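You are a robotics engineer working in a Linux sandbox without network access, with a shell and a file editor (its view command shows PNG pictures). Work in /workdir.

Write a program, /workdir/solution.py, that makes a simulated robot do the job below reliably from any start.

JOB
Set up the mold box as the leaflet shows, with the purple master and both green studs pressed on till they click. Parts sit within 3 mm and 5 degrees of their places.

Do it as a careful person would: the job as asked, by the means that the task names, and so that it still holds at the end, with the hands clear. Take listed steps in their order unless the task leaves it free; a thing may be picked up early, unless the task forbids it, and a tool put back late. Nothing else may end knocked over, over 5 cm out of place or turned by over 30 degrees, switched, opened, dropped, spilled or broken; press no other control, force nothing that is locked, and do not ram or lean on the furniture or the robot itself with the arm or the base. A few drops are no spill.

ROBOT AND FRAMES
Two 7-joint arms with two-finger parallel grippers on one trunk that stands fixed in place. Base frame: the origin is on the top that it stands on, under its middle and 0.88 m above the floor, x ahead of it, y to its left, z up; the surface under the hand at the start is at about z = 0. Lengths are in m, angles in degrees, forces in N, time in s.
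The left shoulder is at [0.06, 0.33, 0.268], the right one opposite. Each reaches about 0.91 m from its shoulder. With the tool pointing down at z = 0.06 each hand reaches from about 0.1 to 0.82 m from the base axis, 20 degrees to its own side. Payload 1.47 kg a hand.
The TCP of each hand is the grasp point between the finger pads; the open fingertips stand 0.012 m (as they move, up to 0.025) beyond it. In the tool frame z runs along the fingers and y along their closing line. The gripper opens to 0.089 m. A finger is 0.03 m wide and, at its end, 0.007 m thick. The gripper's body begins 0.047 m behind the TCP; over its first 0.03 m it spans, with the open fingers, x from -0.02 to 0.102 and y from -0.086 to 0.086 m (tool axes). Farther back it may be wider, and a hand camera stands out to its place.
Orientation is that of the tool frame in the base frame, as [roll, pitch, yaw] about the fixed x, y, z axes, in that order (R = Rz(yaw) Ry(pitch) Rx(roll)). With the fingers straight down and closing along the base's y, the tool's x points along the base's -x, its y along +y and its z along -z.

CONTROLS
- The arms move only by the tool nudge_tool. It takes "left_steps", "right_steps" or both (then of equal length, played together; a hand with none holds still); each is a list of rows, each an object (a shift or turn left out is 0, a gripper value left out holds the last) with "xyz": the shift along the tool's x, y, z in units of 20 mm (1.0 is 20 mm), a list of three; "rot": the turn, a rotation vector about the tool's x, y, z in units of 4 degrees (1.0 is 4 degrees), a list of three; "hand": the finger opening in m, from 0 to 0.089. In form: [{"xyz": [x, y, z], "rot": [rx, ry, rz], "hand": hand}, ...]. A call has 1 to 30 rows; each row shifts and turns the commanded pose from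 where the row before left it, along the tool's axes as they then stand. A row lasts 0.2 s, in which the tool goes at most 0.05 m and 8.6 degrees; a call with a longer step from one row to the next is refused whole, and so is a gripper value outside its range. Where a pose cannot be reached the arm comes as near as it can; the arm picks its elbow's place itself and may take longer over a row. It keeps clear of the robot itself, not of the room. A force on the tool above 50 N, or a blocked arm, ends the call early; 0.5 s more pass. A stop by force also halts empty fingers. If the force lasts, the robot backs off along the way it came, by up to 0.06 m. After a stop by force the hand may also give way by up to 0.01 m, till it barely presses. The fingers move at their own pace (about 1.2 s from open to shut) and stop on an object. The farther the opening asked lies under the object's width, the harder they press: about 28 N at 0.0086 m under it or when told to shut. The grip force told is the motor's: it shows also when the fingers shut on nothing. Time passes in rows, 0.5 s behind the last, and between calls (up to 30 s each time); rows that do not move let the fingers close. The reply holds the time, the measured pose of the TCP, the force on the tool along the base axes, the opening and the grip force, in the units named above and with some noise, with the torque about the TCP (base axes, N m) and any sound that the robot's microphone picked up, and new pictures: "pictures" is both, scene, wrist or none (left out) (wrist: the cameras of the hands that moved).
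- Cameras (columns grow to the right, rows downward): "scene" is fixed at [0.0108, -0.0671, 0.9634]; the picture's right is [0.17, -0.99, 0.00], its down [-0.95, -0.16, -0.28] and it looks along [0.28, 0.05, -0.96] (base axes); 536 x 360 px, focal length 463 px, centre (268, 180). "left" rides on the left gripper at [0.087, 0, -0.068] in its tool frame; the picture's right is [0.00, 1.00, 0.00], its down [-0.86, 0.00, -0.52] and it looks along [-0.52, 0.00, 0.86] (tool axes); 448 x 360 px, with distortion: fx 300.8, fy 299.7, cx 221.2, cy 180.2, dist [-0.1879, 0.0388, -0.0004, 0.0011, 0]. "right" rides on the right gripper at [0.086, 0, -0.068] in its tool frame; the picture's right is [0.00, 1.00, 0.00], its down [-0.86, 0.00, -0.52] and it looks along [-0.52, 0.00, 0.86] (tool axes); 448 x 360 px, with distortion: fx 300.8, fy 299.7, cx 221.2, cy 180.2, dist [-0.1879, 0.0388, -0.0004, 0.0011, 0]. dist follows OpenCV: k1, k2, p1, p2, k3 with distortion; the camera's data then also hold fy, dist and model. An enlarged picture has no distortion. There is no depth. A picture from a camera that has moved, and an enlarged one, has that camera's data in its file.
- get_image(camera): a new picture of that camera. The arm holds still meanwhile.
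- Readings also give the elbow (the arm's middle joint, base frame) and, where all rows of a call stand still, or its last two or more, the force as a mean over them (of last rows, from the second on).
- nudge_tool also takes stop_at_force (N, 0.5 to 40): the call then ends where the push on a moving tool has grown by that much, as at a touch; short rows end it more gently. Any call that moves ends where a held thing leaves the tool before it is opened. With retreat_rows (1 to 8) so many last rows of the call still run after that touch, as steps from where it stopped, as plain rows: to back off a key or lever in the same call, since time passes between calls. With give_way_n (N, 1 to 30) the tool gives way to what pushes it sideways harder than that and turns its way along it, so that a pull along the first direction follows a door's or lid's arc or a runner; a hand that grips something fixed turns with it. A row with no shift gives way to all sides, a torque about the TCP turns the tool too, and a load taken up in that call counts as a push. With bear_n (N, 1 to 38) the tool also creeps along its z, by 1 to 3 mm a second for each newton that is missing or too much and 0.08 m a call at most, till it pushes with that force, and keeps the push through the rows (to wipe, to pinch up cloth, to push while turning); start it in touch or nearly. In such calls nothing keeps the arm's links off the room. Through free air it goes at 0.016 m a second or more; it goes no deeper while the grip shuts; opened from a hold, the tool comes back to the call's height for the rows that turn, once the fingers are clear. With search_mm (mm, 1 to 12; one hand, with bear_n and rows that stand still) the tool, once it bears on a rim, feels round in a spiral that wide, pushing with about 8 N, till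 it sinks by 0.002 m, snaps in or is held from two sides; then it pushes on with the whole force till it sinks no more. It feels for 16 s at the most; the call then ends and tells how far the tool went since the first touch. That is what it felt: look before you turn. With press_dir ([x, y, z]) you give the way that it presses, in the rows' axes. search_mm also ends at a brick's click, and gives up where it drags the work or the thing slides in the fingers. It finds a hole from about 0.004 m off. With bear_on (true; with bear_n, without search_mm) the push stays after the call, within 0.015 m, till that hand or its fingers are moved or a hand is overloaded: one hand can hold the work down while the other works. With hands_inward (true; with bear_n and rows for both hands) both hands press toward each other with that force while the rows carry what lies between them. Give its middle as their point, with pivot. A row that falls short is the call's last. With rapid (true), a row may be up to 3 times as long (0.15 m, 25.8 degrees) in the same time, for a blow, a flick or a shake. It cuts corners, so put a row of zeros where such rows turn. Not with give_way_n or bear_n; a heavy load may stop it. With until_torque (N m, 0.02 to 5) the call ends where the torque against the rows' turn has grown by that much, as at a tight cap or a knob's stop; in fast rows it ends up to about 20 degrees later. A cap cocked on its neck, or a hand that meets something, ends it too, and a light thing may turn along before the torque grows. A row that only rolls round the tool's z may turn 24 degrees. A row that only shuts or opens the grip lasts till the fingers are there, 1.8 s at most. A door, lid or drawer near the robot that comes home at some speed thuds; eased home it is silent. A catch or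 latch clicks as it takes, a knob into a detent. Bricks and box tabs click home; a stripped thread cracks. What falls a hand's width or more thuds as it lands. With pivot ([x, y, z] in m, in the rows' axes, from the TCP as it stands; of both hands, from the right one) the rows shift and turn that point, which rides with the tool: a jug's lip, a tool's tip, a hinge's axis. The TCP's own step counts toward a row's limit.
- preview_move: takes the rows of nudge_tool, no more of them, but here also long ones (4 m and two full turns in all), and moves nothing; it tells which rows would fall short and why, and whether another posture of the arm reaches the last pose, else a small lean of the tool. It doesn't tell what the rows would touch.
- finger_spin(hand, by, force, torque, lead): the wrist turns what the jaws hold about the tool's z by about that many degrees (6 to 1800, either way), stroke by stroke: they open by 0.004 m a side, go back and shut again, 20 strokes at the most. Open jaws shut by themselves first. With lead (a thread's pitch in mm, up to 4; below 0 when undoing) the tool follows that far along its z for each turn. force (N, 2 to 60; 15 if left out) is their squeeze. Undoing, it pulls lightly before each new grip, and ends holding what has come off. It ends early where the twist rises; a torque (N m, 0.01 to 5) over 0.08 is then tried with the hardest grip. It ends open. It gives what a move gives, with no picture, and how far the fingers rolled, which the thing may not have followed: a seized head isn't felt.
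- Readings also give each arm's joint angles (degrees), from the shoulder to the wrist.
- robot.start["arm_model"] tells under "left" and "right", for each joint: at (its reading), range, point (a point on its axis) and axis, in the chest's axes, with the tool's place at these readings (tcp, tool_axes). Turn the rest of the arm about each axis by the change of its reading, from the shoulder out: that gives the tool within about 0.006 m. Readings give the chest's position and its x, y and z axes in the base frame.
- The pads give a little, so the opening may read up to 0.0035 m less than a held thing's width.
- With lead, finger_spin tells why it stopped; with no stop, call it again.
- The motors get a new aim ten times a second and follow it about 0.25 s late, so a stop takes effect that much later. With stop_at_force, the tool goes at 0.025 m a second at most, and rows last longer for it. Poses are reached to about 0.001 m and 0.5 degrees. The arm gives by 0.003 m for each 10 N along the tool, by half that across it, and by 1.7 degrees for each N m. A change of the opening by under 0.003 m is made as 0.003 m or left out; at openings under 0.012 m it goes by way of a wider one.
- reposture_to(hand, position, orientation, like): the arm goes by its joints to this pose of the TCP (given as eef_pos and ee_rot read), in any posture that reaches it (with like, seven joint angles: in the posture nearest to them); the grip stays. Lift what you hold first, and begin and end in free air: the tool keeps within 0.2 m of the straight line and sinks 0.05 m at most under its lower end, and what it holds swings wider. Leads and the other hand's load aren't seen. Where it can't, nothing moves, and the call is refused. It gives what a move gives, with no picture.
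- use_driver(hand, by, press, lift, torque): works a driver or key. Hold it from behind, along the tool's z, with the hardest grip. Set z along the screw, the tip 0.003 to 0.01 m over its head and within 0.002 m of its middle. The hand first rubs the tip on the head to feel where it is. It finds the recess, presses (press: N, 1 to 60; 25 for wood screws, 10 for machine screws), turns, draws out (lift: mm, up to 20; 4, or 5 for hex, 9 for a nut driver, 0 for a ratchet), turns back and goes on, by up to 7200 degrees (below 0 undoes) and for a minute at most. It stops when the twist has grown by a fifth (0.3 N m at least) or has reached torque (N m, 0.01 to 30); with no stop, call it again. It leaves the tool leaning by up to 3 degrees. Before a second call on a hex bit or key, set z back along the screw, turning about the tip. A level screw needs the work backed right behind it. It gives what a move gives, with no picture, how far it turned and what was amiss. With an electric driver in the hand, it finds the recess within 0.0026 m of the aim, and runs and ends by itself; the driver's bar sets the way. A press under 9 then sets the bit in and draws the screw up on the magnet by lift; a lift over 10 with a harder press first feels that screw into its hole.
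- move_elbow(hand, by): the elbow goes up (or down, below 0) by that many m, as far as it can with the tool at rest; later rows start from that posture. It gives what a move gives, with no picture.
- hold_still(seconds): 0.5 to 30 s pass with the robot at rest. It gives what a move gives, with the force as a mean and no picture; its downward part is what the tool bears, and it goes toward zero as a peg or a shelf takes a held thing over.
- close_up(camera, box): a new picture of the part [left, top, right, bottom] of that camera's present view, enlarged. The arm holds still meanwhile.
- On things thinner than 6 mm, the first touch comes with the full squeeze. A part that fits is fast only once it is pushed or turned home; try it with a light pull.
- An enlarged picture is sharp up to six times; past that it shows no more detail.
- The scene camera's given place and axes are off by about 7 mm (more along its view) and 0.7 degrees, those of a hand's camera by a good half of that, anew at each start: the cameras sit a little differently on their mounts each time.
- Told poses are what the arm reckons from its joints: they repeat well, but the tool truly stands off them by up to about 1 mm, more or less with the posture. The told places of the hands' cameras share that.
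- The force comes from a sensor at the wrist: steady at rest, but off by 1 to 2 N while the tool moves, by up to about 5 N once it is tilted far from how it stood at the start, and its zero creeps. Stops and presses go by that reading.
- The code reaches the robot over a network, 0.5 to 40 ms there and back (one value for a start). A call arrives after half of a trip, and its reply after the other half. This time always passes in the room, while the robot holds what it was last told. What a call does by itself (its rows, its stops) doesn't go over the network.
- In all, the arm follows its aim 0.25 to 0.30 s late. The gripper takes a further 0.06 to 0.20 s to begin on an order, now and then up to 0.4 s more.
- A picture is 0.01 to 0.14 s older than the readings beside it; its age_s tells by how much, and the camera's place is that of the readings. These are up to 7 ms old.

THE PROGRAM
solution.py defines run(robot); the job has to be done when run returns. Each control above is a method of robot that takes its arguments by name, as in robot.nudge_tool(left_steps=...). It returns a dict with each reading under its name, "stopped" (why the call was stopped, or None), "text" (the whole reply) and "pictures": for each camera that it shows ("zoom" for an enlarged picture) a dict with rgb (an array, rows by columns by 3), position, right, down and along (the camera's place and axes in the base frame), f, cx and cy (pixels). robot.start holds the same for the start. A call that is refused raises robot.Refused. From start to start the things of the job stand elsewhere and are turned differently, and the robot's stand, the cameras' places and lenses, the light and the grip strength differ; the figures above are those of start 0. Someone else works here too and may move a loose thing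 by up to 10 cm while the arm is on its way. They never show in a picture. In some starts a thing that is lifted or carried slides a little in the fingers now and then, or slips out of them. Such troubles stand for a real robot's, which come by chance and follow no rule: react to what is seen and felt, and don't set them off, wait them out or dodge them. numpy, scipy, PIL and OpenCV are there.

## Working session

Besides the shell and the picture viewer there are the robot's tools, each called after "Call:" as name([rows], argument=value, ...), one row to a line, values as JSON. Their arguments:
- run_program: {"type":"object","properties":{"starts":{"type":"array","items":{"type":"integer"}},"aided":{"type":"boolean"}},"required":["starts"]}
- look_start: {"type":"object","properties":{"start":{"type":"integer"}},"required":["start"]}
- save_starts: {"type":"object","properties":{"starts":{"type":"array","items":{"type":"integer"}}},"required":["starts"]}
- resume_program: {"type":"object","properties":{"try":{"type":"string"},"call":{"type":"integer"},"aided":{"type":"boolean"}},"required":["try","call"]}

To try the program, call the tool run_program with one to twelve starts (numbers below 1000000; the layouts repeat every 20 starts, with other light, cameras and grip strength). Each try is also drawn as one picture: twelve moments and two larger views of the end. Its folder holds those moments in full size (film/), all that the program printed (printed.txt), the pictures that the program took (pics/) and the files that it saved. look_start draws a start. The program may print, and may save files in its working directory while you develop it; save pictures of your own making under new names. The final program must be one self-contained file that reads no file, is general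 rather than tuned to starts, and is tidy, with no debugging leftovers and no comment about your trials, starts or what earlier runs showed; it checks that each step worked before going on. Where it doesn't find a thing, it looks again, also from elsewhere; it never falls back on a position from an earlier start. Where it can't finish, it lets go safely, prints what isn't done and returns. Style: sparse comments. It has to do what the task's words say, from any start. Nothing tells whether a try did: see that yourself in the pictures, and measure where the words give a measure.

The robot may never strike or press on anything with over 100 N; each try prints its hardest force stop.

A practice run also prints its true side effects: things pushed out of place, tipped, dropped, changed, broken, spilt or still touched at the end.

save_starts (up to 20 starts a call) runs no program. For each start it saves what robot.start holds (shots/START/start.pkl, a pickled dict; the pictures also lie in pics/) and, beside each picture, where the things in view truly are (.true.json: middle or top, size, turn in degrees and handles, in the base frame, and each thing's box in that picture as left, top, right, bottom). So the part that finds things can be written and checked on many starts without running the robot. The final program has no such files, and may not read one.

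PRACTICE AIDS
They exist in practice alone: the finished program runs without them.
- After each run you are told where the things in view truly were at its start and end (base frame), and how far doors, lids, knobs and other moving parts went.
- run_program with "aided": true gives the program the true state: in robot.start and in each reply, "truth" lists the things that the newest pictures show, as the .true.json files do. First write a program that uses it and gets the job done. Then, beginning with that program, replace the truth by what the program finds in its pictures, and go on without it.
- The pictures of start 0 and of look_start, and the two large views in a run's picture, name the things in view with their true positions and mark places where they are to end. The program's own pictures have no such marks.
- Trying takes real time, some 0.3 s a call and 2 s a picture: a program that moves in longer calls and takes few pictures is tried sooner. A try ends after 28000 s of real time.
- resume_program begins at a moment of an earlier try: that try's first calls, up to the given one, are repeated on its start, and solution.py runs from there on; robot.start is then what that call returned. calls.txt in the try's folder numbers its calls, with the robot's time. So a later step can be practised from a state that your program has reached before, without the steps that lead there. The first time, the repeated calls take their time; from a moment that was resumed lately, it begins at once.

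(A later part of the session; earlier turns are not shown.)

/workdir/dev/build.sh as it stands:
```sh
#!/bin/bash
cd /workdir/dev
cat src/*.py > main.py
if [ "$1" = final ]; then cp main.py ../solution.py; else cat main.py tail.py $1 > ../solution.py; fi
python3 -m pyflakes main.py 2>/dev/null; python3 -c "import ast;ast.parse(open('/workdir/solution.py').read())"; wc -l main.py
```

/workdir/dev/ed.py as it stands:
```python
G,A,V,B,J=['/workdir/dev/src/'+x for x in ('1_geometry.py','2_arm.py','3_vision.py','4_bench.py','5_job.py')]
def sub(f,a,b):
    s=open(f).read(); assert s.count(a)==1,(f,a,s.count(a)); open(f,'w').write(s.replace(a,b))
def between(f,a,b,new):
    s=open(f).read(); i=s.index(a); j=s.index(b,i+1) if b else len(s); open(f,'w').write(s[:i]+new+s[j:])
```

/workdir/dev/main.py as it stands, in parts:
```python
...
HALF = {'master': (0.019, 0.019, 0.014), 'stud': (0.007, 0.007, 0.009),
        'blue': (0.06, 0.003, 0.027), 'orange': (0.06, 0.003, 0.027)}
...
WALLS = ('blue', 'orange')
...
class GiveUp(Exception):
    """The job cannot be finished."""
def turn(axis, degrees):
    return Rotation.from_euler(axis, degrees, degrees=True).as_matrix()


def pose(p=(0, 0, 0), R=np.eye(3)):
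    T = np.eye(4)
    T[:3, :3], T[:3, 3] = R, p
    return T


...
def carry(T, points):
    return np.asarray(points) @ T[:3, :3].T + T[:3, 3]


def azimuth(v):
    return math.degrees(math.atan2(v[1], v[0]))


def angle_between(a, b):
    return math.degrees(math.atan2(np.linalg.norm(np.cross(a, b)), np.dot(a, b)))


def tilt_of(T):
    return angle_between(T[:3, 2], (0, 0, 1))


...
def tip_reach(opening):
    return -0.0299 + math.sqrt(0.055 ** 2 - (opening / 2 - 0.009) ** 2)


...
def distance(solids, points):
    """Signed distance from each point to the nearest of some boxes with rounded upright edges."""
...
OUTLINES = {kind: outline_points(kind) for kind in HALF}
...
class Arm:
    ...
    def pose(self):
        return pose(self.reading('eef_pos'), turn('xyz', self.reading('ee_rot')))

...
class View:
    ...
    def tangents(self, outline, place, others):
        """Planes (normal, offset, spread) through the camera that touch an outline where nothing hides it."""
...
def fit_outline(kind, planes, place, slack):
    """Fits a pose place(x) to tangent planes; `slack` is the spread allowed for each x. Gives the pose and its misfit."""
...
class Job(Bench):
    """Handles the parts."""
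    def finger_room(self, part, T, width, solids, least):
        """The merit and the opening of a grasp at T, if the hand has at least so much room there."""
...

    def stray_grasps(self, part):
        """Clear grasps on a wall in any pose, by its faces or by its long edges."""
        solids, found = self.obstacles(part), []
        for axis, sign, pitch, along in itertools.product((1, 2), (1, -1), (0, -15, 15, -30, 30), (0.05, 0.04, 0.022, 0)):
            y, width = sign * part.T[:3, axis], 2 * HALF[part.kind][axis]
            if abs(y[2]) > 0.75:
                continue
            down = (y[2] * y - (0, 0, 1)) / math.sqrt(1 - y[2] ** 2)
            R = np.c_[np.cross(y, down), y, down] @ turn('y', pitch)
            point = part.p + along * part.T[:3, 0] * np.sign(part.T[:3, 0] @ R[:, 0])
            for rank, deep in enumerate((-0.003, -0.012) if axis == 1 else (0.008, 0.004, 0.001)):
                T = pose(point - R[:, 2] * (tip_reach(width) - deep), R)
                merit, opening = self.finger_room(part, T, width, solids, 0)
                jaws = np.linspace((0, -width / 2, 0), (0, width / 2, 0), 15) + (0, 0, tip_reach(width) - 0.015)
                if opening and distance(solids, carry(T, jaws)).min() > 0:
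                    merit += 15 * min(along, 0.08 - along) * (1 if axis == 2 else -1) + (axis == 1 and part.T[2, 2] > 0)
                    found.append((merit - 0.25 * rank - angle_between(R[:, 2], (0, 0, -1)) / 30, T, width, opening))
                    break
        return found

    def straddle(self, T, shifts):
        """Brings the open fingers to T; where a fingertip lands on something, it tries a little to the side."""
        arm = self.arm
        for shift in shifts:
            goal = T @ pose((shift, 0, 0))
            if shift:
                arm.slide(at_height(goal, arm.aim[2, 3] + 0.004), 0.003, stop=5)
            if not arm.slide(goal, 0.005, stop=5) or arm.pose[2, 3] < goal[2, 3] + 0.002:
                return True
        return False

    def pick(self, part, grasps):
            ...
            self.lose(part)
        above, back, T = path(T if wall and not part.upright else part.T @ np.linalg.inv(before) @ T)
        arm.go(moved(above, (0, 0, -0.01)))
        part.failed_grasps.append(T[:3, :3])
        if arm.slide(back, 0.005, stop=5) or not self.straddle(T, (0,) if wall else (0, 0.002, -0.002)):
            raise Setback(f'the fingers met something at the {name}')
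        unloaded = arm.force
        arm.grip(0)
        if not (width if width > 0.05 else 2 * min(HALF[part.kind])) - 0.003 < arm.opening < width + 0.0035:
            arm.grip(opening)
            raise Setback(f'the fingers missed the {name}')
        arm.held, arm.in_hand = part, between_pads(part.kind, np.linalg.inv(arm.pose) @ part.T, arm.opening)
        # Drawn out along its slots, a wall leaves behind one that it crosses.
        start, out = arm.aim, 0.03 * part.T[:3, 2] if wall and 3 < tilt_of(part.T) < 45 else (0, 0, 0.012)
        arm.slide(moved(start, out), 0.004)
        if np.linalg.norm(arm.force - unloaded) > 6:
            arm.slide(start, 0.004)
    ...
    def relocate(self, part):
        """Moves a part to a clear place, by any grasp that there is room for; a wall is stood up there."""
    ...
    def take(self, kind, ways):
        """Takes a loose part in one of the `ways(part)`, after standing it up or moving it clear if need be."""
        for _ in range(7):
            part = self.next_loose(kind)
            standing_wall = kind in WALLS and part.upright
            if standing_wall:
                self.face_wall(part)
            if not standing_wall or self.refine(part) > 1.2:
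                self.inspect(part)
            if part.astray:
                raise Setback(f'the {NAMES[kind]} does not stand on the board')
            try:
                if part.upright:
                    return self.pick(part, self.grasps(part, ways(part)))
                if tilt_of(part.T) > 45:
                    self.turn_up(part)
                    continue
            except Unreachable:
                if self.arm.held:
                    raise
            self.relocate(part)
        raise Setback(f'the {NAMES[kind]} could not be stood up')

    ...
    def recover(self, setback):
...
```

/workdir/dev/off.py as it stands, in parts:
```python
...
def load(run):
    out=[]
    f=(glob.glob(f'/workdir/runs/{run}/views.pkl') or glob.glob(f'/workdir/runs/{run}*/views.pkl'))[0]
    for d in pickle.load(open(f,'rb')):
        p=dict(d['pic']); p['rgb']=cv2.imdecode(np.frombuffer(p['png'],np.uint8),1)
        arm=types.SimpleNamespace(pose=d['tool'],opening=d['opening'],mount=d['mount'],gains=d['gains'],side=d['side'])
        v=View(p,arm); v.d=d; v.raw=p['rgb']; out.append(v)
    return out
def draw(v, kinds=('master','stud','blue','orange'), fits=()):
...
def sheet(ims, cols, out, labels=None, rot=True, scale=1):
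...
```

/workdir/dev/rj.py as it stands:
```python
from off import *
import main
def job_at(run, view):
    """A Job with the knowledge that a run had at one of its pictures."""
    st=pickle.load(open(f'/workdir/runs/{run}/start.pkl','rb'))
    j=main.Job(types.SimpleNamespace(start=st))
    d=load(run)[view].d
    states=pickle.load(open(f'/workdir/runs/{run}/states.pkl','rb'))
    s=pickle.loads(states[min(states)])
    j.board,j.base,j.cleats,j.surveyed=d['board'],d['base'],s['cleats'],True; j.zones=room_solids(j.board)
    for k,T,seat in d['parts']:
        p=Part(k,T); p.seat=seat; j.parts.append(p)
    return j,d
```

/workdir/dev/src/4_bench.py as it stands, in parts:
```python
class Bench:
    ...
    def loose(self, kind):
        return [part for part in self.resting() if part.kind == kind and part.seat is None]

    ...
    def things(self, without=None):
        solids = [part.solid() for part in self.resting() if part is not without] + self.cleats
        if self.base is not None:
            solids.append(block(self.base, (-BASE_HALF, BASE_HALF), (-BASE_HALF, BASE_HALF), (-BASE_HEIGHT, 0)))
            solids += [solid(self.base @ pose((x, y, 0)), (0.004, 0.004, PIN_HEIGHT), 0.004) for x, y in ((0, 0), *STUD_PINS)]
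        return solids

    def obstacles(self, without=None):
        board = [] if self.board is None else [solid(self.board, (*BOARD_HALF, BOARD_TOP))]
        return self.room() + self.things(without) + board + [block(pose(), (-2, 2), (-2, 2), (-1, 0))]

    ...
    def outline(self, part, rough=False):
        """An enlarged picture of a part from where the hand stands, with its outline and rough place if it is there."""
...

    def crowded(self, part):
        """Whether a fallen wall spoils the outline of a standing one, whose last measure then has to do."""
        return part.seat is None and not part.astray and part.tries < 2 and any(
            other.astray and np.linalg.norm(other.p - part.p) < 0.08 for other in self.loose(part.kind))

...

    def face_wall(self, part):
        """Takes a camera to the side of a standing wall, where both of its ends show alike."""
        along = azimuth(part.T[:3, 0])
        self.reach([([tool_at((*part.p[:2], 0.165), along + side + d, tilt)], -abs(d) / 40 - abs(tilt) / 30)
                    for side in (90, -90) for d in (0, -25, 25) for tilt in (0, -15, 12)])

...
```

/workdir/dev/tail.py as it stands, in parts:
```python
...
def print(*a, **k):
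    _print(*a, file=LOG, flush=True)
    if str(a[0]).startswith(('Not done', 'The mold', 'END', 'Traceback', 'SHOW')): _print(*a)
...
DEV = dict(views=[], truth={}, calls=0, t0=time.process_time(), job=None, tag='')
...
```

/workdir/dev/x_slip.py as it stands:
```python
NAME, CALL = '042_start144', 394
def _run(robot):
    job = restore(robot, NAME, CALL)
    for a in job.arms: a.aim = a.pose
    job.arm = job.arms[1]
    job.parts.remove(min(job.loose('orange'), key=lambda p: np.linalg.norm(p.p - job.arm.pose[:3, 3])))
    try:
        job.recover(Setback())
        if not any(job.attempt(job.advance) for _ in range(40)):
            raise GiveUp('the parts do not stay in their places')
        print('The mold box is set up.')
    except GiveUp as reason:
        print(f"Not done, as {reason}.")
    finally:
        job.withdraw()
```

```bash
cd /workdir/dev; cut -c1-200 ../runs/044_start144/log.txt | uniq -c | head -50; head -40 ../runs/044_start144/moves.txt | cut -c1-200; python3 - <<'EOF'
from off import *
vs=load('044_start144')
ids=[i for i,v in enumerate(vs) if 'outline' in v.d['tag'] and 'sits' not in v.d['tag']][:12]
sheet([draw(vs[i],('orange',),[(k,T) for k,T,s in vs[i].d['parts'] if k=='orange']) for i in ids],4,'../v/a.png',['%d %s'%(vs[i].d['call'],vs[i].d['tag'][-2]) for i in ids],scale=0.8)
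EOF
```

```text
      1 STEP #398 advance ['orange'] t=619 cpu=0
      1   refine 0.11 n48 blue [ 0.1969 -0.0602  0.048 ] tilt 0 az -12 | no truth
      1   seated True drift -0.4 [3] blue [ 0.1969 -0.0599  0.048 ] tilt 0 az -12 | no truth
      1   refine 0.38 n48 blue [ 0.1804 -0.1382  0.048 ] tilt 0 az -12 | no truth
      1   seated True drift 0.4 [3] blue [ 0.1804 -0.1382  0.048 ] tilt 0 az -12 | no truth
      2   refine 0.00 n48 orange [ 0.2505 -0.2643  0.036 ] tilt 0 az -180 | no truth
      1 Setback: the fingers missed the orange wall
      1   refine 0.05 n48 blue [ 0.1965 -0.0602  0.0479] tilt 0 az -12 | no truth
      1   seated True drift -0.5 [3] blue [ 0.1966 -0.0601  0.0479] tilt 0 az -13 | no truth
      1   refine 0.15 n48 blue [ 0.1802 -0.1382  0.0479] tilt 0 az -12 | no truth
      1   seated True drift 0.5 [3] blue [ 0.1802 -0.1384  0.0479] tilt 0 az -13 | no truth
      1   refine 0.00 n48 orange [ 0.2505 -0.2643  0.036 ] tilt 0 az -180 | no truth
      1   refine 1.24 n48 orange [ 0.2505 -0.2721  0.036 ] tilt 0 az 180 | no truth
      1 Setback: the fingers missed the orange wall
      1   inspect 0.26 right orange [ 0.26   -0.2418  0.0281] tilt 57 az 179 | no truth
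      1 Setback: out of reach
      1   refine 0.16 n48 blue [ 0.1966 -0.0604  0.0476] tilt 0 az -12 | no truth
      1   seated True drift -0.4 [3] blue [ 0.1966 -0.0604  0.0476] tilt 0 az -12 | no truth
      1   refine 0.32 n48 blue [ 0.1802 -0.1386  0.0476] tilt 0 az -12 | no truth
      1   seated True drift 0.4 [3] blue [ 0.1802 -0.1387  0.0476] tilt 0 az -12 | no truth
      1   refine 0.91 n36 orange [ 0.2502 -0.2646  0.036 ] tilt 0 az -174 | no truth
      1   let go #485 [ 0.2502 -0.2643  0.0794] part [ 0.2491 -0.2641  0.041 ] head 5 q [ 59.  41.  17.  86. -13.  56.  84.]
      1 Setback: the orange wall is stuck
      1   inspect 1.44 right orange [ 0.2599 -0.2424  0.01  ] tilt 125 az 176 | no truth
      1 Setback: out of reach
      1   inspect 1.38 right orange [ 0.2572 -0.2433  0.0336] tilt 116 az 177 | no truth
      1 Setback: out of reach
      1   refine 0.14 n48 blue [ 0.193  -0.0575  0.0475] tilt 0 az -12 | no truth
      1   seated True drift -0.2 [3] blue [ 0.1929 -0.0582  0.0475] tilt 0 az -12 | no truth
      1   refine 0.32 n48 blue [ 0.1776 -0.1356  0.0475] tilt 0 az -11 | no truth
      1   seated True drift 0.5 [3] blue [ 0.1773 -0.1367  0.0475] tilt 0 az -12 | no truth
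      1   refine inf n48 orange [ 0.2491 -0.2641  0.041 ] tilt 1 az -175 | no truth
      1 Setback: the orange wall is not where it was
      2 Setback: that was no orange wall
      1   inspect 1.78 right orange [ 0.2503 -0.2483  0.0492] tilt 64 az -179 | no truth
      1   refine 2.64 n48 orange [ 0.2503 -0.2488  0.0492] tilt 64 az -179 | no truth
      1 Setback: the fingers missed the orange wall
      1   inspect 1.75 right orange [ 0.2495 -0.2478  0.0477] tilt 122 az -179 | no truth
      1   refine 3.75 n48 orange [ 0.2495 -0.2481  0.0477] tilt 122 az -178 | no truth
      1 Setback: the fingers missed the orange wall
      1   inspect 1.48 right orange [ 0.2566 -0.2457  0.0503] tilt 11 az -178 | no truth
      1 STEP #826 advance ['orange'] t=1302 cpu=39
      1   refine 0.16 n48 blue [ 0.1929 -0.055   0.0475] tilt 0 az -12 | no truth
      1   seated True drift -0.5 [3] blue [ 0.1929 -0.0551  0.0475] tilt 0 az -12 | no truth
      1   refine 0.20 n48 blue [ 0.1775 -0.1336  0.0475] tilt 0 az -11 | no truth
      1   seated True drift 0.3 [3] blue [ 0.1775 -0.1336  0.0475] tilt 0 az -12 | no truth
      1   refine 0.41 n21 orange [ 0.2548 -0.2443  0.0503] tilt 11 az -176 | no truth
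      1   refine inf n21 orange [ 0.2548 -0.2443  0.0503] tilt 11 az -176 | no truth
      1 Setback: the orange wall is not where it was
      1   refine 0.18 n48 blue [ 0.193  -0.0554  0.048 ] tilt 0 az -12 | no truth
395 reposture_to right [0.2378, -0.1832, 0.2618] [-179.9, -1.8, 89.9] [36.0, -52.6, 1.5, 152.2, 2.7, 79.4, -53.5] [-0.1, -0.1, -0.2] 0.0495 [35.0, -53.0, 2.0, 152.0, 3.0, 79.0, -54.0] None
397 reposture_to right [0.2399, -0.0998, 0.261] [-180.0, -24.1, 179.8] [44.0, -21.2, -4.0, 132.0, 14.0, 88.0, -142.1] [0.1, 0.0, 0.1] 0.0495 [44.0, -21.0, -4.0, 132.0, 14.0, 88.0, -142.0] None
399 reposture_to right [0.2075, -0.0992, 0.2405] [-170.9, 7.6, 62.0] [44.6, -32.2, 5.4, 142.9, 10.3, 78.9, -15.3] [0.2, -0.4, 0.0] 0.0495 [45.0, -32.0, 5.0, 143.0, 10.0, 79.0, -15.0] None
400 reposture_to right [0.192, -0.1052, 0.217] [-179.8, -4.1, -57.2] [44.2, -43.0, 15.7, 153.3, 7.2, 70.2, 110.4] [-0.1, -0.3, 0.0] 0.0495 [46.0, -43.0, 14.0, 153.0, 6.0, 70.0, 111.0] None
404 reposture_to right [0.2507, -0.2647, 0.1648] [-180.0, 0.5, -89.8] [21.5, -58.4, -3.2, 170.1, -2.4, 68.1, 110.6] [0.1, -0.1, 0.2] 0.0495 [22.0, -58.0, -3.0, 170.0, -3.0, 68.0, 112.0] None
405 reposture_to right [0.3261, -0.2782, 0.3568] [-174.4, -12.0, -11.4] [13.6, -52.1, -1.8, 140.0, -1.1, 78.9, 23.1] [0.0, -0.2, 0.0] 0.0495 [14.0, -52.0, -2.0, 140.0, -2.0, 79.0, 24.0] None
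406 reposture_to right [0.3365, -0.3061, 0.5431] [156.0, -11.7, 71.9] [7.5, -46.0, -1.2, 109.8, -0.9, 89.6, -63.2] [0.0, -0.1, 0.0] 0.0495 [7.0, -46.0, -1.0, 110.0, -1.0, 89.0, -63.0] None
407 reposture_to right [0.2893, -0.3304, 0.6978] [157.2, 33.7, 143.1] [1.3, -40.0, -0.3, 80.0, -0.6, 100.1, -149.5] [-0.2, -0.1, 0.2] 0.0495 [0.0, -40.0, 0.0, 80.0, 0.0, 100.0, -150.0] None
408 reposture_to left [0.392, 0.1535, 0.6177] [-153.6, 1.1, -102.5] [20.5, -19.8, 8.9, 78.0, -5.5, 96.4, -75.0] [0.7, -0.1, -1.1] 0.0504 [21.0, -20.0, 8.0, 78.0, -6.0, 97.0, -75.0] None
409 reposture_to left [0.3584, -0.056, 0.4964] [-170.1, -10.0, -57.5] [35.7, 1.0, 22.1, 74.3, -10.4, 94.7, -0.6] [0.1, -0.1, -0.5] 0.0504 [41.0, 1.0, 17.0, 74.0, -10.0, 95.0, -1.0] None
410 reposture_to left [0.2505, -0.2642, 0.1595] [-180.0, 0.0, -0.1] [60.9, 34.3, 15.3, 81.9, -9.5, 65.0, 77.6] [0.0, -0.2, -0.4] 0.0504 [61.0, 34.0, 15.0, 82.0, -9.0, 65.0, 78.0] None
412 nudge_tool left [0.2505, -0.2639, 0.159] [-180.0, 0.0, -0.2] [60.9, 34.4, 15.3, 81.9, -9.5, 65.0, 77.5] [0.1, -0.3, -0.5] 0.0243 (1, None) None
413 nudge_tool left [0.2508, -0.2635, 0.1501] [-180.0, -0.1, -0.2] [60.9, 34.7, 15.2, 82.8, -9.7, 63.7, 77.6] [0.0, 0.0, -0.4] 0.0243 (1, None) None
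414 nudge_tool left [0.2505, -0.2635, 0.1042] [-179.9, 0.0, -0.2] [61.1, 37.7, 14.6, 85.8, -10.5, 57.9, 78.2] [-0.1, 0.3, -0.2] 0.0243 (10, 5) None
415 nudge_tool left [0.2504, -0.264, 0.064] [-179.9, 0.0, -0.2] [61.5, 41.1, 13.8, 87.1, -11.4, 53.2, 78.8] [0.1, 0.3, -0.2] 0.0243 (9, 5) None
416 nudge_tool left [0.2503, -0.2632, 0.0676] [-179.2, 0.0, 0.0] [61.7, 41.1, 13.8, 86.3, -11.4, 54.8, 78.9] [-0.7, 4.2, 5.8] 0.0132 (1, None) None
417 nudge_tool left [0.2506, -0.263, 0.0689] [-178.7, 0.0, 0.0] [61.9, 41.3, 13.7, 85.6, -11.4, 55.7, 79.0] [-0.1, 0.3, -0.5] 0.0243 (1, None) None
418 nudge_tool left [0.2508, -0.2642, 0.116] [179.9, 0.0, 0.0] [61.1, 36.9, 14.6, 85.1, -10.1, 59.2, 78.1] [0.5, -0.4, -0.2] 0.0243 (5, None) None
419 reposture_to left [0.3049, -0.1927, 0.3184] [-178.2, -7.4, -44.6] [48.5, 15.5, 21.6, 85.4, -10.7, 74.4, 26.9] [0.3, 0.2, 0.0] 0.0243 [51.0, 15.0, 19.0, 85.0, -10.0, 74.0, 27.0] None
420 reposture_to left [0.2973, -0.0739, 0.4783] [-164.1, -4.6, -88.8] [42.5, -6.1, 21.5, 85.6, -10.3, 89.3, -24.8] [0.4, -0.2, -0.3] 0.0243 [40.0, -6.0, 24.0, 86.0, -10.0, 89.0, -25.0] None
421 reposture_to left [0.2891, 0.3297, 0.6974] [-157.0, 33.7, -142.9] [1.4, -40.2, -0.3, 80.4, -0.7, 99.8, -149.2] [0.2, 0.4, -0.9] 0.0243 [0.0, -40.0, 0.0, 80.0, 0.0, 100.0, -150.0] None
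422 reposture_to right [0.3505, -0.1806, 0.4808] [170.2, 5.9, 168.0] [12.4, -31.1, 6.6, 105.9, 8.9, 94.9, -148.7] [0.1, -0.2, -0.2] 0.0495 [13.0, -31.0, 6.0, 106.0, 9.0, 95.0, -148.0] None
423 reposture_to right [0.2403, -0.0991, 0.2618] [-179.9, -23.8, 180.0] [25.8, -21.6, 12.0, 131.5, 18.1, 89.6, -147.1] [0.4, -0.5, 0.0] 0.0495 [25.0, -22.0, 13.0, 131.0, 18.0, 90.0, -148.0] None
425 reposture_to right [0.2078, -0.0979, 0.2413] [-171.1, 7.5, 62.1] [29.6, -33.7, 18.1, 142.3, 16.2, 80.7, -21.8] [0.2, -0.5, -0.1] 0.0495 [29.0, -34.0, 18.0, 142.0, 16.0, 81.0, -22.0] None
426 reposture_to right [0.1926, -0.1054, 0.2175] [180.0, -4.2, -57.3] [33.0, -45.5, 24.9, 152.7, 14.2, 71.9, 103.5] [0.2, -0.4, 0.1] 0.0495 [33.0, -46.0, 25.0, 153.0, 14.0, 72.0, 103.0] None
430 reposture_to right [0.2506, -0.2644, 0.1655] [-180.0, 0.0, -90.1] [11.7, -58.6, 7.2, 169.8, 6.6, 68.6, 103.1] [0.1, -0.4, 0.0] 0.0495 [12.0, -58.0, 7.0, 170.0, 6.0, 68.0, 103.0] None
431 reposture_to right [0.335, -0.2672, 0.4537] [172.1, -18.5, 33.5] [6.4, -49.1, 3.5, 124.7, 3.0, 84.3, -22.9] [0.3, -0.2, -0.5] 0.0495 [6.0, -49.0, 4.0, 125.0, 3.0, 84.0, -23.0] None
432 reposture_to right [0.2895, -0.3295, 0.6982] [157.3, 34.0, 143.1] [1.2, -40.1, 0.0, 80.2, -0.8, 99.8, -149.5] [0.2, 0.0, 0.1] 0.0495 [0.0, -40.0, 0.0, 80.0, 0.0, 100.0, -150.0] None
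433 reposture_to left [0.4046, 0.0245, 0.5691] [175.9, 22.7, 156.7] [25.8, -6.2, 20.0, 72.6, -10.3, 93.7, -158.8] [0.4, 0.3, -0.5] 0.0243 [27.0, -6.0, 19.0, 72.0, -10.0, 94.0, -159.0] None
434 reposture_to left [0.3864, -0.1524, 0.3838] [-176.6, 10.9, 168.6] [41.8, 14.6, 20.1, 76.8, -11.2, 79.9, -129.8] [0.1, -0.4, -0.3] 0.0243 [44.0, 14.0, 18.0, 77.0, -10.0, 80.0, -130.0] None
435 reposture_to left [0.2499, -0.2642, 0.1574] [-180.0, 0.1, -179.9] [59.1, 34.7, 17.9, 82.2, -11.2, 64.9, -101.2] [0.1, -0.1, -0.6] 0.0243 [60.0, 34.0, 16.0, 82.0, -10.0, 65.0, -102.0] None
437 nudge_tool left [0.2504, -0.2651, 0.1581] [-180.0, 0.0, -179.9] [59.1, 34.9, 17.9, 81.7, -11.2, 65.1, -101.2] [0.3, 0.0, -0.2] 0.0243 (1, None) None
439 nudge_tool left [0.2503, -0.2725, 0.1481] [-180.0, 0.1, -179.9] [59.7, 36.9, 17.7, 80.0, -11.7, 64.8, -100.9] [0.0, 0.0, -0.4] 0.0243 (1, None) None
440 nudge_tool left [0.2504, -0.2726, 0.1043] [-180.0, 0.1, -179.9] [59.6, 39.8, 17.4, 82.9, -12.9, 59.2, -100.1] [0.0, 0.0, -0.4] 0.0243 (10, 5) None
441 nudge_tool left [0.2506, -0.2718, 0.0656] [-180.0, 0.1, -179.9] [59.7, 42.8, 16.9, 84.5, -14.1, 54.7, -99.4] [0.3, 0.2, 1.0] 0.0243 (9, 5) None
442 nudge_tool left [0.2516, -0.2678, 0.0672] [178.2, 0.1, -179.9] [60.1, 43.2, 16.7, 83.2, -14.2, 57.4, -99.4] [-1.2, 12.4, 10.1] 0.0096 (1, None) None
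443 nudge_tool left [0.2516, -0.2672, 0.0693] [177.2, 0.1, 180.0] [60.4, 43.6, 16.6, 81.8, -14.3, 59.3, -99.5] [0.1, -0.1, -1.0] 0.024 (1, None) None
444 nudge_tool left [0.2505, -0.2724, 0.1158] [180.0, 0.0, -180.0] [59.0, 39.0, 18.3, 82.3, -13.1, 60.7, -100.1] [0.1, 0.3, 0.0] 0.024 (5, None) None
445 reposture_to left [0.292, -0.1568, 0.4543] [-167.6, 8.3, 156.8] [37.6, 4.7, 26.9, 78.9, 1.9, 82.5, -139.9] [0.0, 0.5, -0.4] 0.024 [39.0, 5.0, 26.0, 79.0, 2.0, 83.0, -140.0] None
446 reposture_to left [0.3938, 0.0938, 0.6036] [-166.5, 23.2, -175.0] [22.8, -17.5, 10.4, 79.6, 0.0, 91.2, -144.3] [-0.4, 0.4, -0.4] 0.024 [19.0, -18.0, 13.0, 79.0, 1.0, 91.0, -145.0] None
```

View /workdir/v/a.png

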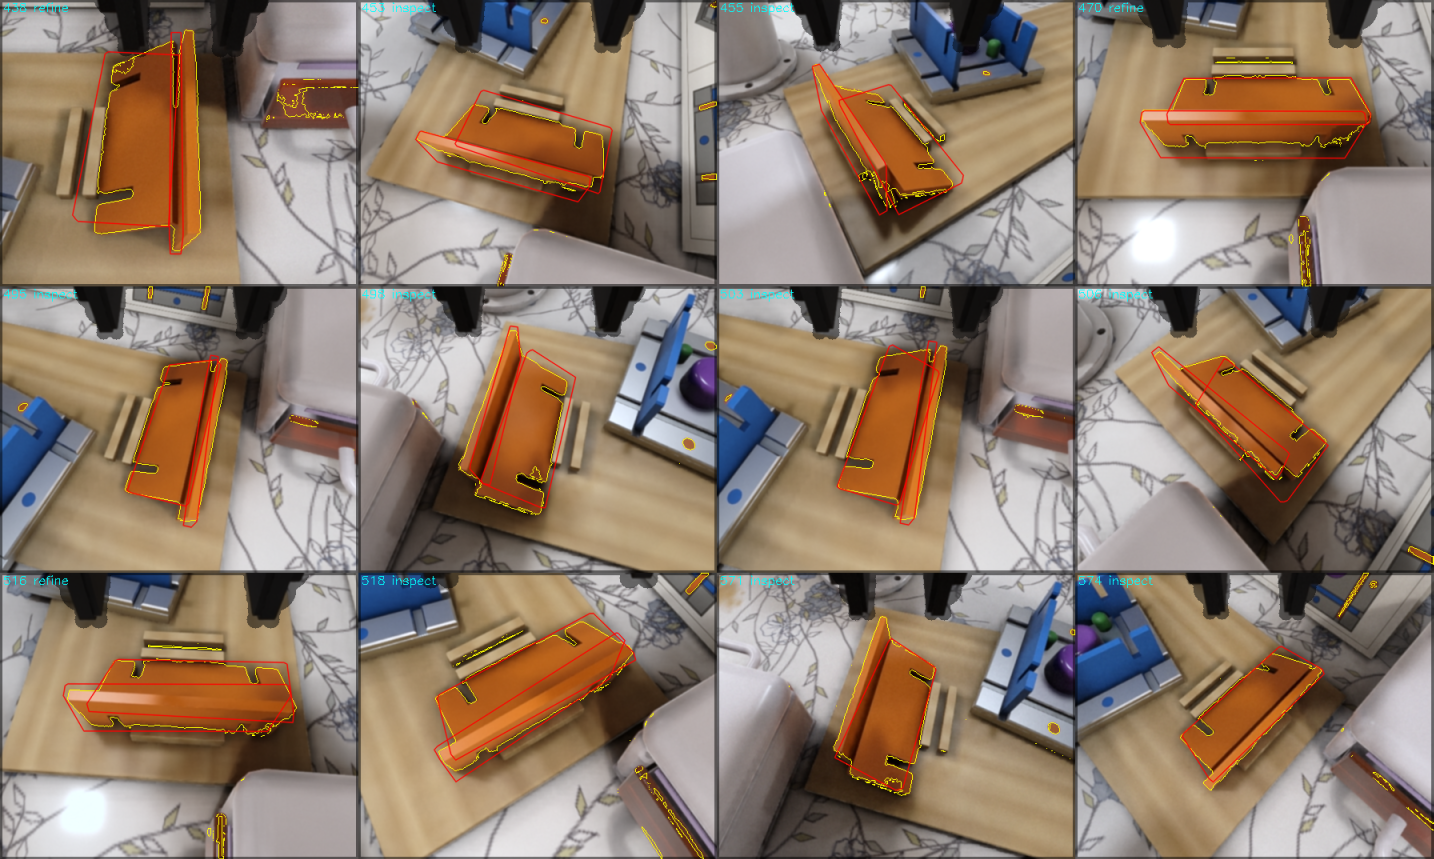

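```bash
cd /workdir/dev; cat > e.py <<'EOF'
from ed import *
between(B,"    def crowded(self, part):","    def face_wall(",'''    def fallen_beside(self, part):
        """The fallen walls that may lean on a standing one and merge with its outline."""
        return [other for other in self.loose(part.kind)
                if other.astray and part.seat is None and not part.astray and np.linalg.norm(other.p - part.p) < 0.08]

    def refine(self, part, lengthwise=0.01):
        """Measures a part from where the hand stands and gives the misfit to resting as it did."""
        start, (view, outline, place) = part.T, self.outline(part)
        planes = [] if outline is None else view.tangents(outline, place, self.things(part))
        if len(planes) < 15:
            return np.inf
        frame, lean = turn('z', azimuth(start[:3, 0])), 0
        for other in self.fallen_beside(part):
            # Only its far side shows truly, and it gives way by tipping about its foot.
            planes = planes[planes[:, :3] @ frame[:, 1] * (frame[:, 1] @ (other.p - part.p)) < 0]
            lean = -math.degrees(1 / HALF[part.kind][2])

        def placed(x):
            return pose(start[:3, 3] + frame[:, :2] @ x[:2], turn('z', x[2]) @ start[:3, :3] @ turn('x', lean * x[1]))

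        turning = 5 if tilt_of(start) > 45 or part.kind in WALLS else 1e-3
        T, misfit = fit_outline(part.kind, planes, placed, (lengthwise, 0.01, turning))
        if np.linalg.norm(T[:3, 3] - start[:3, 3]) > 0.015:
            return np.inf
        part.T = T
        return misfit

''')
sub(J,"""        solids, found = self.obstacles(part), []
""","""        solids, found = self.obstacles(part), []
        depths = {1: (-0.014,) if self.fallen_beside(part) else (-0.003, -0.012), 2: (0.008, 0.004, 0.001)}
""")
sub(J,"enumerate((-0.003, -0.012) if axis == 1 else (0.008, 0.004, 0.001))","enumerate(depths[axis])")
sub(J,"""            standing_wall = kind in WALLS and part.upright
""","""            if self.fallen_beside(part):
                self.relocate(part)
                continue
            standing_wall = kind in WALLS and part.upright
""")
EOF
python3 e.py; ./build.sh x_slip.py; sed -i 's/for _ in range(40)/for _ in range(6)/' x_slip.py; cat >> x_slip.py <<'EOF'
_att = Job.attempt
def _attempt(self, step, *arguments):
    setback = None
    for count in range(5):
        try:
            self.setbacks = count
            if setback: self.recover(setback)
            print('STEP #%d' % DEV['calls'])
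            return step(*arguments)
        except Setback as trouble:
            print('Setback:', trouble)
            setback = trouble
    raise GiveUp('too many setbacks')
Job.attempt = _attempt
EOF
./build.sh x_slip.py
```

```text
1779 main.py
1779 main.py
```

Call:
resume_program(try="042_start144", call=412)

```text
start 144: the program ran to its end; ended at 784 s after 108 calls; force stops 0; side effects: none; picture: runs/045_start144/film.png
truly, at the start (base frame, m): grooved base middle [0.145, -0.1, 0.022], turned -9.0 degrees; blue wall middle [0.215, 0.245, 0.036], turned 0.0 degrees; orange wall middle [0.249, -0.205, 0.036], turned 0.0 degrees; blue wall middle [0.215, 0.185, 0.036], turned 0.0 degrees; orange wall middle [0.249, -0.265, 0.036], turned 0.0 degrees; paperweight master middle [0.126, 0.047, 0.02], turned 34.0 degrees; locating stud middle [0.26, -0.173, 0.016], turned 124.0 degrees; locating stud middle [0.329, -0.148, 0.016], turned 125.0 degrees; mold box leaflet middle [0.486, -0.079, 0.133], turned -90.0 degrees; ultraviolet lamp start button middle [0.318, -0.485, 0.1], slid to -0.0 (shut 0.0, open 0.003); ultraviolet lamp plug middle [0.622, -0.52, 0.24], turned -90.0 degrees; ultraviolet lamp middle [0.368, -0.42, 0.048], turned -90.0 degrees; mold making board middle [0.235, -0.01, 0.01], turned -90.0 degrees; ultraviolet lamp tray middle [0.325, -0.42, 0.019], slid to 0.0 (shut 0.0, open 0.13); paint shaker rubber cup middle [0.403, 0.23, 0.082], slid to -0.0 (shut 0.0, open 0.004); ultraviolet lamp cord middle [0.575, -0.497, 0.061]
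truly, at the end (base frame, m): grooved base middle [0.188, -0.1, 0.022], turned -13.0 degrees; blue wall middle [0.196, -0.061, 0.048], turned -12.0 degrees; orange wall middle [0.259, -0.243, 0.02], turned 0.0 degrees; blue wall middle [0.179, -0.139, 0.048], turned -12.0 degrees; orange wall middle [0.227, -0.108, 0.048], turned 78.0 degrees; paperweight master middle [0.188, -0.1, 0.041], turned 35.0 degrees; locating stud middle [0.157, -0.119, 0.036], turned 76.0 degrees; locating stud middle [0.218, -0.081, 0.036], turned -77.0 degrees; ink bottle middle [0.518, -0.35, 0.578], turned -110.0 degrees; ink bottle middle [0.519, -0.304, 0.578], turned -58.0 degrees; ink bottle middle [0.515, -0.397, 0.578], turned -108.0 degrees; ink bottle middle [0.517, -0.252, 0.578], turned -100.0 degrees; ink bottle middle [0.517, -0.445, 0.578], turned -112.0 degrees; ink bottle middle [0.516, -0.493, 0.578], turned -91.0 degrees; resin stirrer head middle [0.346, 0.45, 0.299], slid to 0.0 (shut 0.0, open 0.11)
truly, parts that move: ultraviolet lamp start button slides from 0 (shut) to 3 (open) mm: -0 at the start, -0 to -0 on the way, -0 at the end; ultraviolet lamp tray slides from 0 (shut) to 130 (open) mm: 0 at the start, 0 to 0 on the way, 0 at the end; paint shaker rubber cup slides from 0 (shut) to 4 (open) mm: -0 at the start, -0 to -0 on the way, -0 at the end; resin stirrer head slides from 0 (shut) to 110 (open) mm: 0 at the start, 0 to 0 on the way, 0 at the end; resin stirrer paddle turns from 0 (shut) to 360 (open) degrees: 0 at the start, 0 to 0 on the way, 0 at the end; resin bench first stack first drawer slides from 0 (shut) to 380 (open) mm: 0 at the start, 0 to 0 on the way, 0 at the end
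Not done, as too many setbacks.
END calls 502 views 23 cpu 10
```

```bash
cd /workdir/dev; cut -c1-200 ../runs/045_start144/log.txt | grep -v " blue " | uniq -c | head -60; grep nudge ../runs/045_start144/moves.txt | head -14 | cut -c1-200
```

```text
      1 STEP #398
      1   refine 1.17 n24 orange [ 0.2505 -0.269   0.036 ] tilt 10 az 180 | no truth
      1   picked #418 left head -0 w 0.0063 in_hand [0.0001 0.     0.0385] q [ 67.  49.  14.  54. -12.  88.  78.]
      1       #423 touch 2.5 at [-0.6  0.1 36.1]
      1   let go #423 [0.2575 0.0211 0.0806] part [0.2574 0.0212 0.0421] head 0 q [ 52.  -4.   5. 149.   1.  35.  57.]
      1   refine 1.02 n48 orange [0.2568 0.0195 0.036 ] tilt 0 az -180 | no truth
      1   refine 2.04 n48 orange [0.2568 0.019  0.036 ] tilt 0 az -180 | no truth
      1   picked #437 left head -180 w 0.006 in_hand [ 0.0003 -0.      0.0283] q [  61.  -14.   -3.  144.   -1.   51. -121.]
      1   base True [ 0.1885 -0.0998  0.0274] -102.6 0.03 [2] no truth
      1   HELD orange not in view 0.006
      1       #444 touch 3 at [-0.3  0.1  6.7]
      1       #449 touch 7 at [-0.2 -0.2  5.1]
      1   let go #449 [ 0.2274 -0.1085  0.0765] part [ 0.2274 -0.1087  0.0482] head -102 q [ 60.  13.   9. 128.  -4.  39. -31.]
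      1 STEP #450
      1   inspect 0.53 left orange [ 0.2596 -0.2442  0.0226] tilt 68 az -180 | no truth
      1 Setback: out of reach
      1 STEP #461
      1   inspect 0.32 right orange [ 0.2603 -0.2438  0.0217] tilt 69 az -180 | no truth
      1 Setback: out of reach
      1 STEP #468
      1   inspect 0.30 right orange [ 0.2595 -0.2435  0.0214] tilt 70 az -180 | no truth
      1 Setback: out of reach
      1 STEP #478
      1   inspect 0.38 left orange [ 0.26   -0.2443  0.0216] tilt 70 az -180 | no truth
      1 Setback: out of reach
      1 STEP #488
      1   inspect 0.28 right orange [ 0.2604 -0.2442  0.0195] tilt 70 az -180 | no truth
      1 Setback: out of reach
      1 Not done, as too many setbacks.
      1 END calls 502 views 23 cpu 10
411 nudge_tool left [0.2504, -0.2643, 0.1592] [-179.9, -0.1, -0.2] [60.1, 34.6, 16.6, 81.8, -10.5, 65.2, 78.1] [-0.1, 0.2, -0.8] 0.0243 (1, None) None
413 nudge_tool left [0.2507, -0.2826, 0.1495] [-170.2, 0.3, -0.1] [66.3, 50.0, 14.3, 55.6, -13.0, 85.2, 78.6] [0.5, 0.3, 0.5] 0.0243 (2, None) None
414 nudge_tool left [0.2506, -0.2827, 0.113] [-170.2, 0.2, -0.1] [66.0, 51.1, 14.0, 59.7, -13.3, 80.0, 79.1] [-0.2, 0.3, -0.2] 0.0243 (8, 5) None
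415 nudge_tool left [0.2505, -0.2756, 0.0739] [-170.2, 0.2, -0.1] [65.2, 51.3, 13.7, 65.9, -13.6, 73.7, 79.6] [0.2, -0.1, -0.9] 0.0243 (8, 5) None
416 nudge_tool left [0.2506, -0.2752, 0.074] [-170.1, 0.2, 0.0] [65.2, 51.3, 13.7, 65.9, -13.6, 73.8, 79.7] [-0.1, 2.2, 0.3] 0.006 (1, None) None
417 nudge_tool left [0.25, -0.2808, 0.1028] [-170.2, 0.2, -0.1] [65.9, 51.0, 13.8, 61.6, -13.2, 78.3, 79.2] [0.0, 0.0, -1.0] 0.0063 (8, None) None
418 nudge_tool left [0.2508, -0.2808, 0.1684] [-170.2, 0.2, -0.1] [66.7, 49.1, 13.8, 53.9, -12.4, 87.6, 78.1] [0.1, 0.4, -1.2] 0.0063 (6, None) None
422 nudge_tool left [0.2576, 0.0211, 0.0862] [-179.8, 0.2, 0.1] [52.2, -4.9, 5.3, 148.7, 0.8, 36.5, 56.8] [0.1, 0.0, -0.2] 0.006 (17, 5) None
423 nudge_tool left [0.2575, 0.0211, 0.0806] [-179.8, 0.2, 0.1] [52.1, -3.9, 5.3, 149.0, 0.7, 35.3, 56.9] [0.4, 0.1, -0.4] 0.006 (30, 2.5) stopped in row 8 (left hand): the force on the tool changed 
424 nudge_tool left [0.2575, 0.0211, 0.0805] [-179.8, 0.2, 0.1] [52.1, -3.9, 5.3, 149.0, 0.7, 35.3, 56.9] [0.0, -0.1, -0.7] 0.0219 (1, None) None
425 nudge_tool left [0.2572, 0.0216, 0.1156] [-179.8, 0.2, 0.1] [51.9, -9.2, 5.5, 147.3, 1.4, 42.2, 56.4] [0.4, 0.2, -1.0] 0.0219 (3, None) None
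430 nudge_tool left [0.2566, 0.0196, 0.159] [179.8, 0.2, -179.7] [61.8, -14.3, -4.0, 144.0, -1.6, 50.3, -120.7] [0.4, 0.0, -0.8] 0.0249 (1, None) None
432 nudge_tool left [0.2569, 0.0191, 0.149] [179.8, 0.2, -179.7] [61.8, -13.1, -3.9, 144.7, -1.6, 48.5, -120.8] [-0.3, 0.3, -0.9] 0.0249 (1, None) None
433 nudge_tool left [0.2568, 0.0188, 0.104] [179.8, 0.2, -179.7] [61.6, -7.5, -3.8, 147.8, -1.2, 39.7, -121.0] [0.3, 0.0, -0.6] 0.0249 (10, 5) None
```

```bash
cd /workdir/dev; cat > t34.py <<'EOF'
from rj import *
run='045_start144'
vs=load(run)
i=len(vs)-1
j,d=job_at(run,i)
part=j.loose('orange')[0]
print(part.T)
for c in j.cleats: print(c[0][:3,3],c[1],azimuth(c[0][:3,0]))
for call in [k for k,v in enumerate(vs) if 'box' not in str(v.d['tag'])]:
    jj,dd=job_at(run,call)
    for p in jj.loose('orange'):
        if p.astray and abs(tilt_of(p.T)-70)<5:
            g=jj.stray_grasps(p); print(call,p.p,round(tilt_of(p.T)),len(g),[(round(m,2),T[:3,3].round(3),round(w,3),o) for m,T,w,o in g][:3])
ids=[i for i,v in enumerate(vs) if 'inspect' in v.d['tag']][:4]
sheet([draw(vs[i],('orange',),[(k,T) for k,T,s in vs[i].d['parts'] if k=='orange']) for i in ids],4,'../v/a.png',['%d %s'%(vs[i].d['call'],vs[i].d['tag'][-2]) for i in ids],scale=0.8)
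EOF
python3 t34.py
```

```text
[[-0.9999  0.013  -0.0008  0.2671]
 [-0.0036 -0.3347 -0.9423 -0.241 ]
 [-0.0125 -0.9422  0.3347  0.0216]
 [ 0.      0.      0.      1.    ]]
[ 0.2505 -0.2035  0.01  ] [0.031  0.0095 0.01  ] 179.93403804927038
[ 0.2505 -0.2643  0.01  ] [0.031  0.0095 0.01  ] -179.99346139257233
[0.2156 0.244  0.01  ] [0.031  0.0095 0.01  ] -0.16184062153169526
[0.2149 0.1851 0.01  ] [0.031  0.0095 0.01  ] 179.77701715567693
11 [ 0.2596 -0.2442  0.0226] 68 0 []
12 [ 0.2596 -0.2442  0.0226] 68 0 []
13 [ 0.2567 -0.2413  0.0226] 68 0 []
14 [ 0.2603 -0.2438  0.0217] 69 0 []
15 [ 0.2603 -0.2438  0.0217] 69 0 []
16 [ 0.2575 -0.2418  0.0217] 69 1 [(np.float64(-2.26), array([ 0.298, -0.234,  0.042]), 0.054, 0.06)]
17 [ 0.2595 -0.2435  0.0214] 70 0 []
18 [ 0.2595 -0.2435  0.0214] 70 0 []
19 [ 0.2582 -0.2452  0.0214] 70 0 []
20 [ 0.26   -0.2443  0.0216] 70 0 []
21 [ 0.26   -0.2443  0.0216] 70 0 []
22 [ 0.2671 -0.241   0.0216] 70 0 []
```

View /workdir/v/a.png

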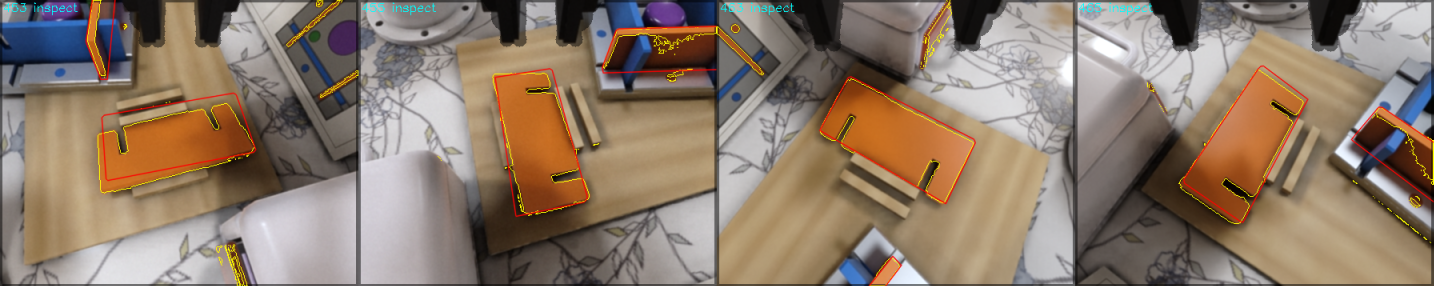

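```bash
cd /workdir/dev; cat > e.py <<'EOF'
from ed import *
between(J,"    def stray_grasps(self, part):","    def straddle(",'''    def stray_grasps(self, part):
        """Clear grasps on a wall in any pose, by its faces or by its long edges, there also with a more level hand."""
        solids, corners, found = self.obstacles(part), carry(part.T, OUTLINES[part.kind]), []
        depths = {1: (-0.014,) if self.fallen_beside(part) else (-0.003, -0.012), 2: (0.008, 0.004, 0.001)}
        for (axis, slope), sign, pitch, along in itertools.product(((1, 1), (2, 1), (2, 0.5), (2, 0)), (1, -1),
                                                                   (0, -15, 15, -30, 30), (0.05, 0.04, 0.022, 0)):
            y = sign * part.T[:3, axis] * (1, 1, slope)
            skew = angle_between(y, sign * part.T[:3, axis])
            if abs(part.T[2, axis]) > 0.75 or slope < 1 and not 4 < skew < 25:
                continue
            y /= np.linalg.norm(y)
            width, down = np.ptp(corners @ y), (y[2] * y - (0, 0, 1)) / math.sqrt(1 - y[2] ** 2)
            R = np.c_[np.cross(y, down), y, down] @ turn('y', pitch)
            point = part.p + along * part.T[:3, 0] * np.sign(part.T[:3, 0] @ R[:, 0])
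            point += down * HALF[part.kind][2] * math.sin(math.radians(skew))
            jaws = np.linspace((0, -width / 2, 0), (0, width / 2, 0), 15) + (0, 0, tip_reach(width) - 0.015)
            for rank, deep in enumerate(depths[axis]):
                T = pose(point - R[:, 2] * (tip_reach(width) - deep), R)
                merit, opening = self.finger_room(part, T, width, solids, 0)
                if opening and distance(solids, carry(T, jaws)).min() > 0:
                    merit += 15 * min(along, 0.08 - along) * (1 if axis == 2 else -1) + (axis == 1 and part.T[2, 2] > 0)
                    merit -= 0.25 * rank + skew / 12 + angle_between(R[:, 2], (0, 0, -1)) / 30
                    found.append((merit, T, width, opening))
                    break
        return found

''')
sub(J,"(width if width > 0.05 else 2 * min(HALF[part.kind]))","(width if wall and width > 0.03 else 2 * min(HALF[part.kind]))")
EOF
python3 e.py; ./build.sh x_slip.py; python3 t34.py | tail -12 | cut -c1-250
```

```text
1784 main.py
11 [ 0.2596 -0.2442  0.0226] 68 0 []
12 [ 0.2596 -0.2442  0.0226] 68 0 []
13 [ 0.2567 -0.2413  0.0226] 68 0 []
14 [ 0.2603 -0.2438  0.0217] 69 0 []
15 [ 0.2603 -0.2438  0.0217] 69 0 []
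16 [ 0.2575 -0.2418  0.0217] 69 2 [(np.float64(-2.26), array([ 0.298, -0.234,  0.042]), np.float64(0.054), np.float64(0.060000000000000074)), (np.float64(-2.87), array([ 0.298, -0.239,  0.038]), np.float64(0.054), np.float64(0.060379175309720916))]
17 [ 0.2595 -0.2435  0.0214] 70 0 []
18 [ 0.2595 -0.2435  0.0214] 70 0 []
19 [ 0.2582 -0.2452  0.0214] 70 0 []
20 [ 0.26   -0.2443  0.0216] 70 0 []
21 [ 0.26   -0.2443  0.0216] 70 0 []
22 [ 0.2671 -0.241   0.0216] 70 0 []
```

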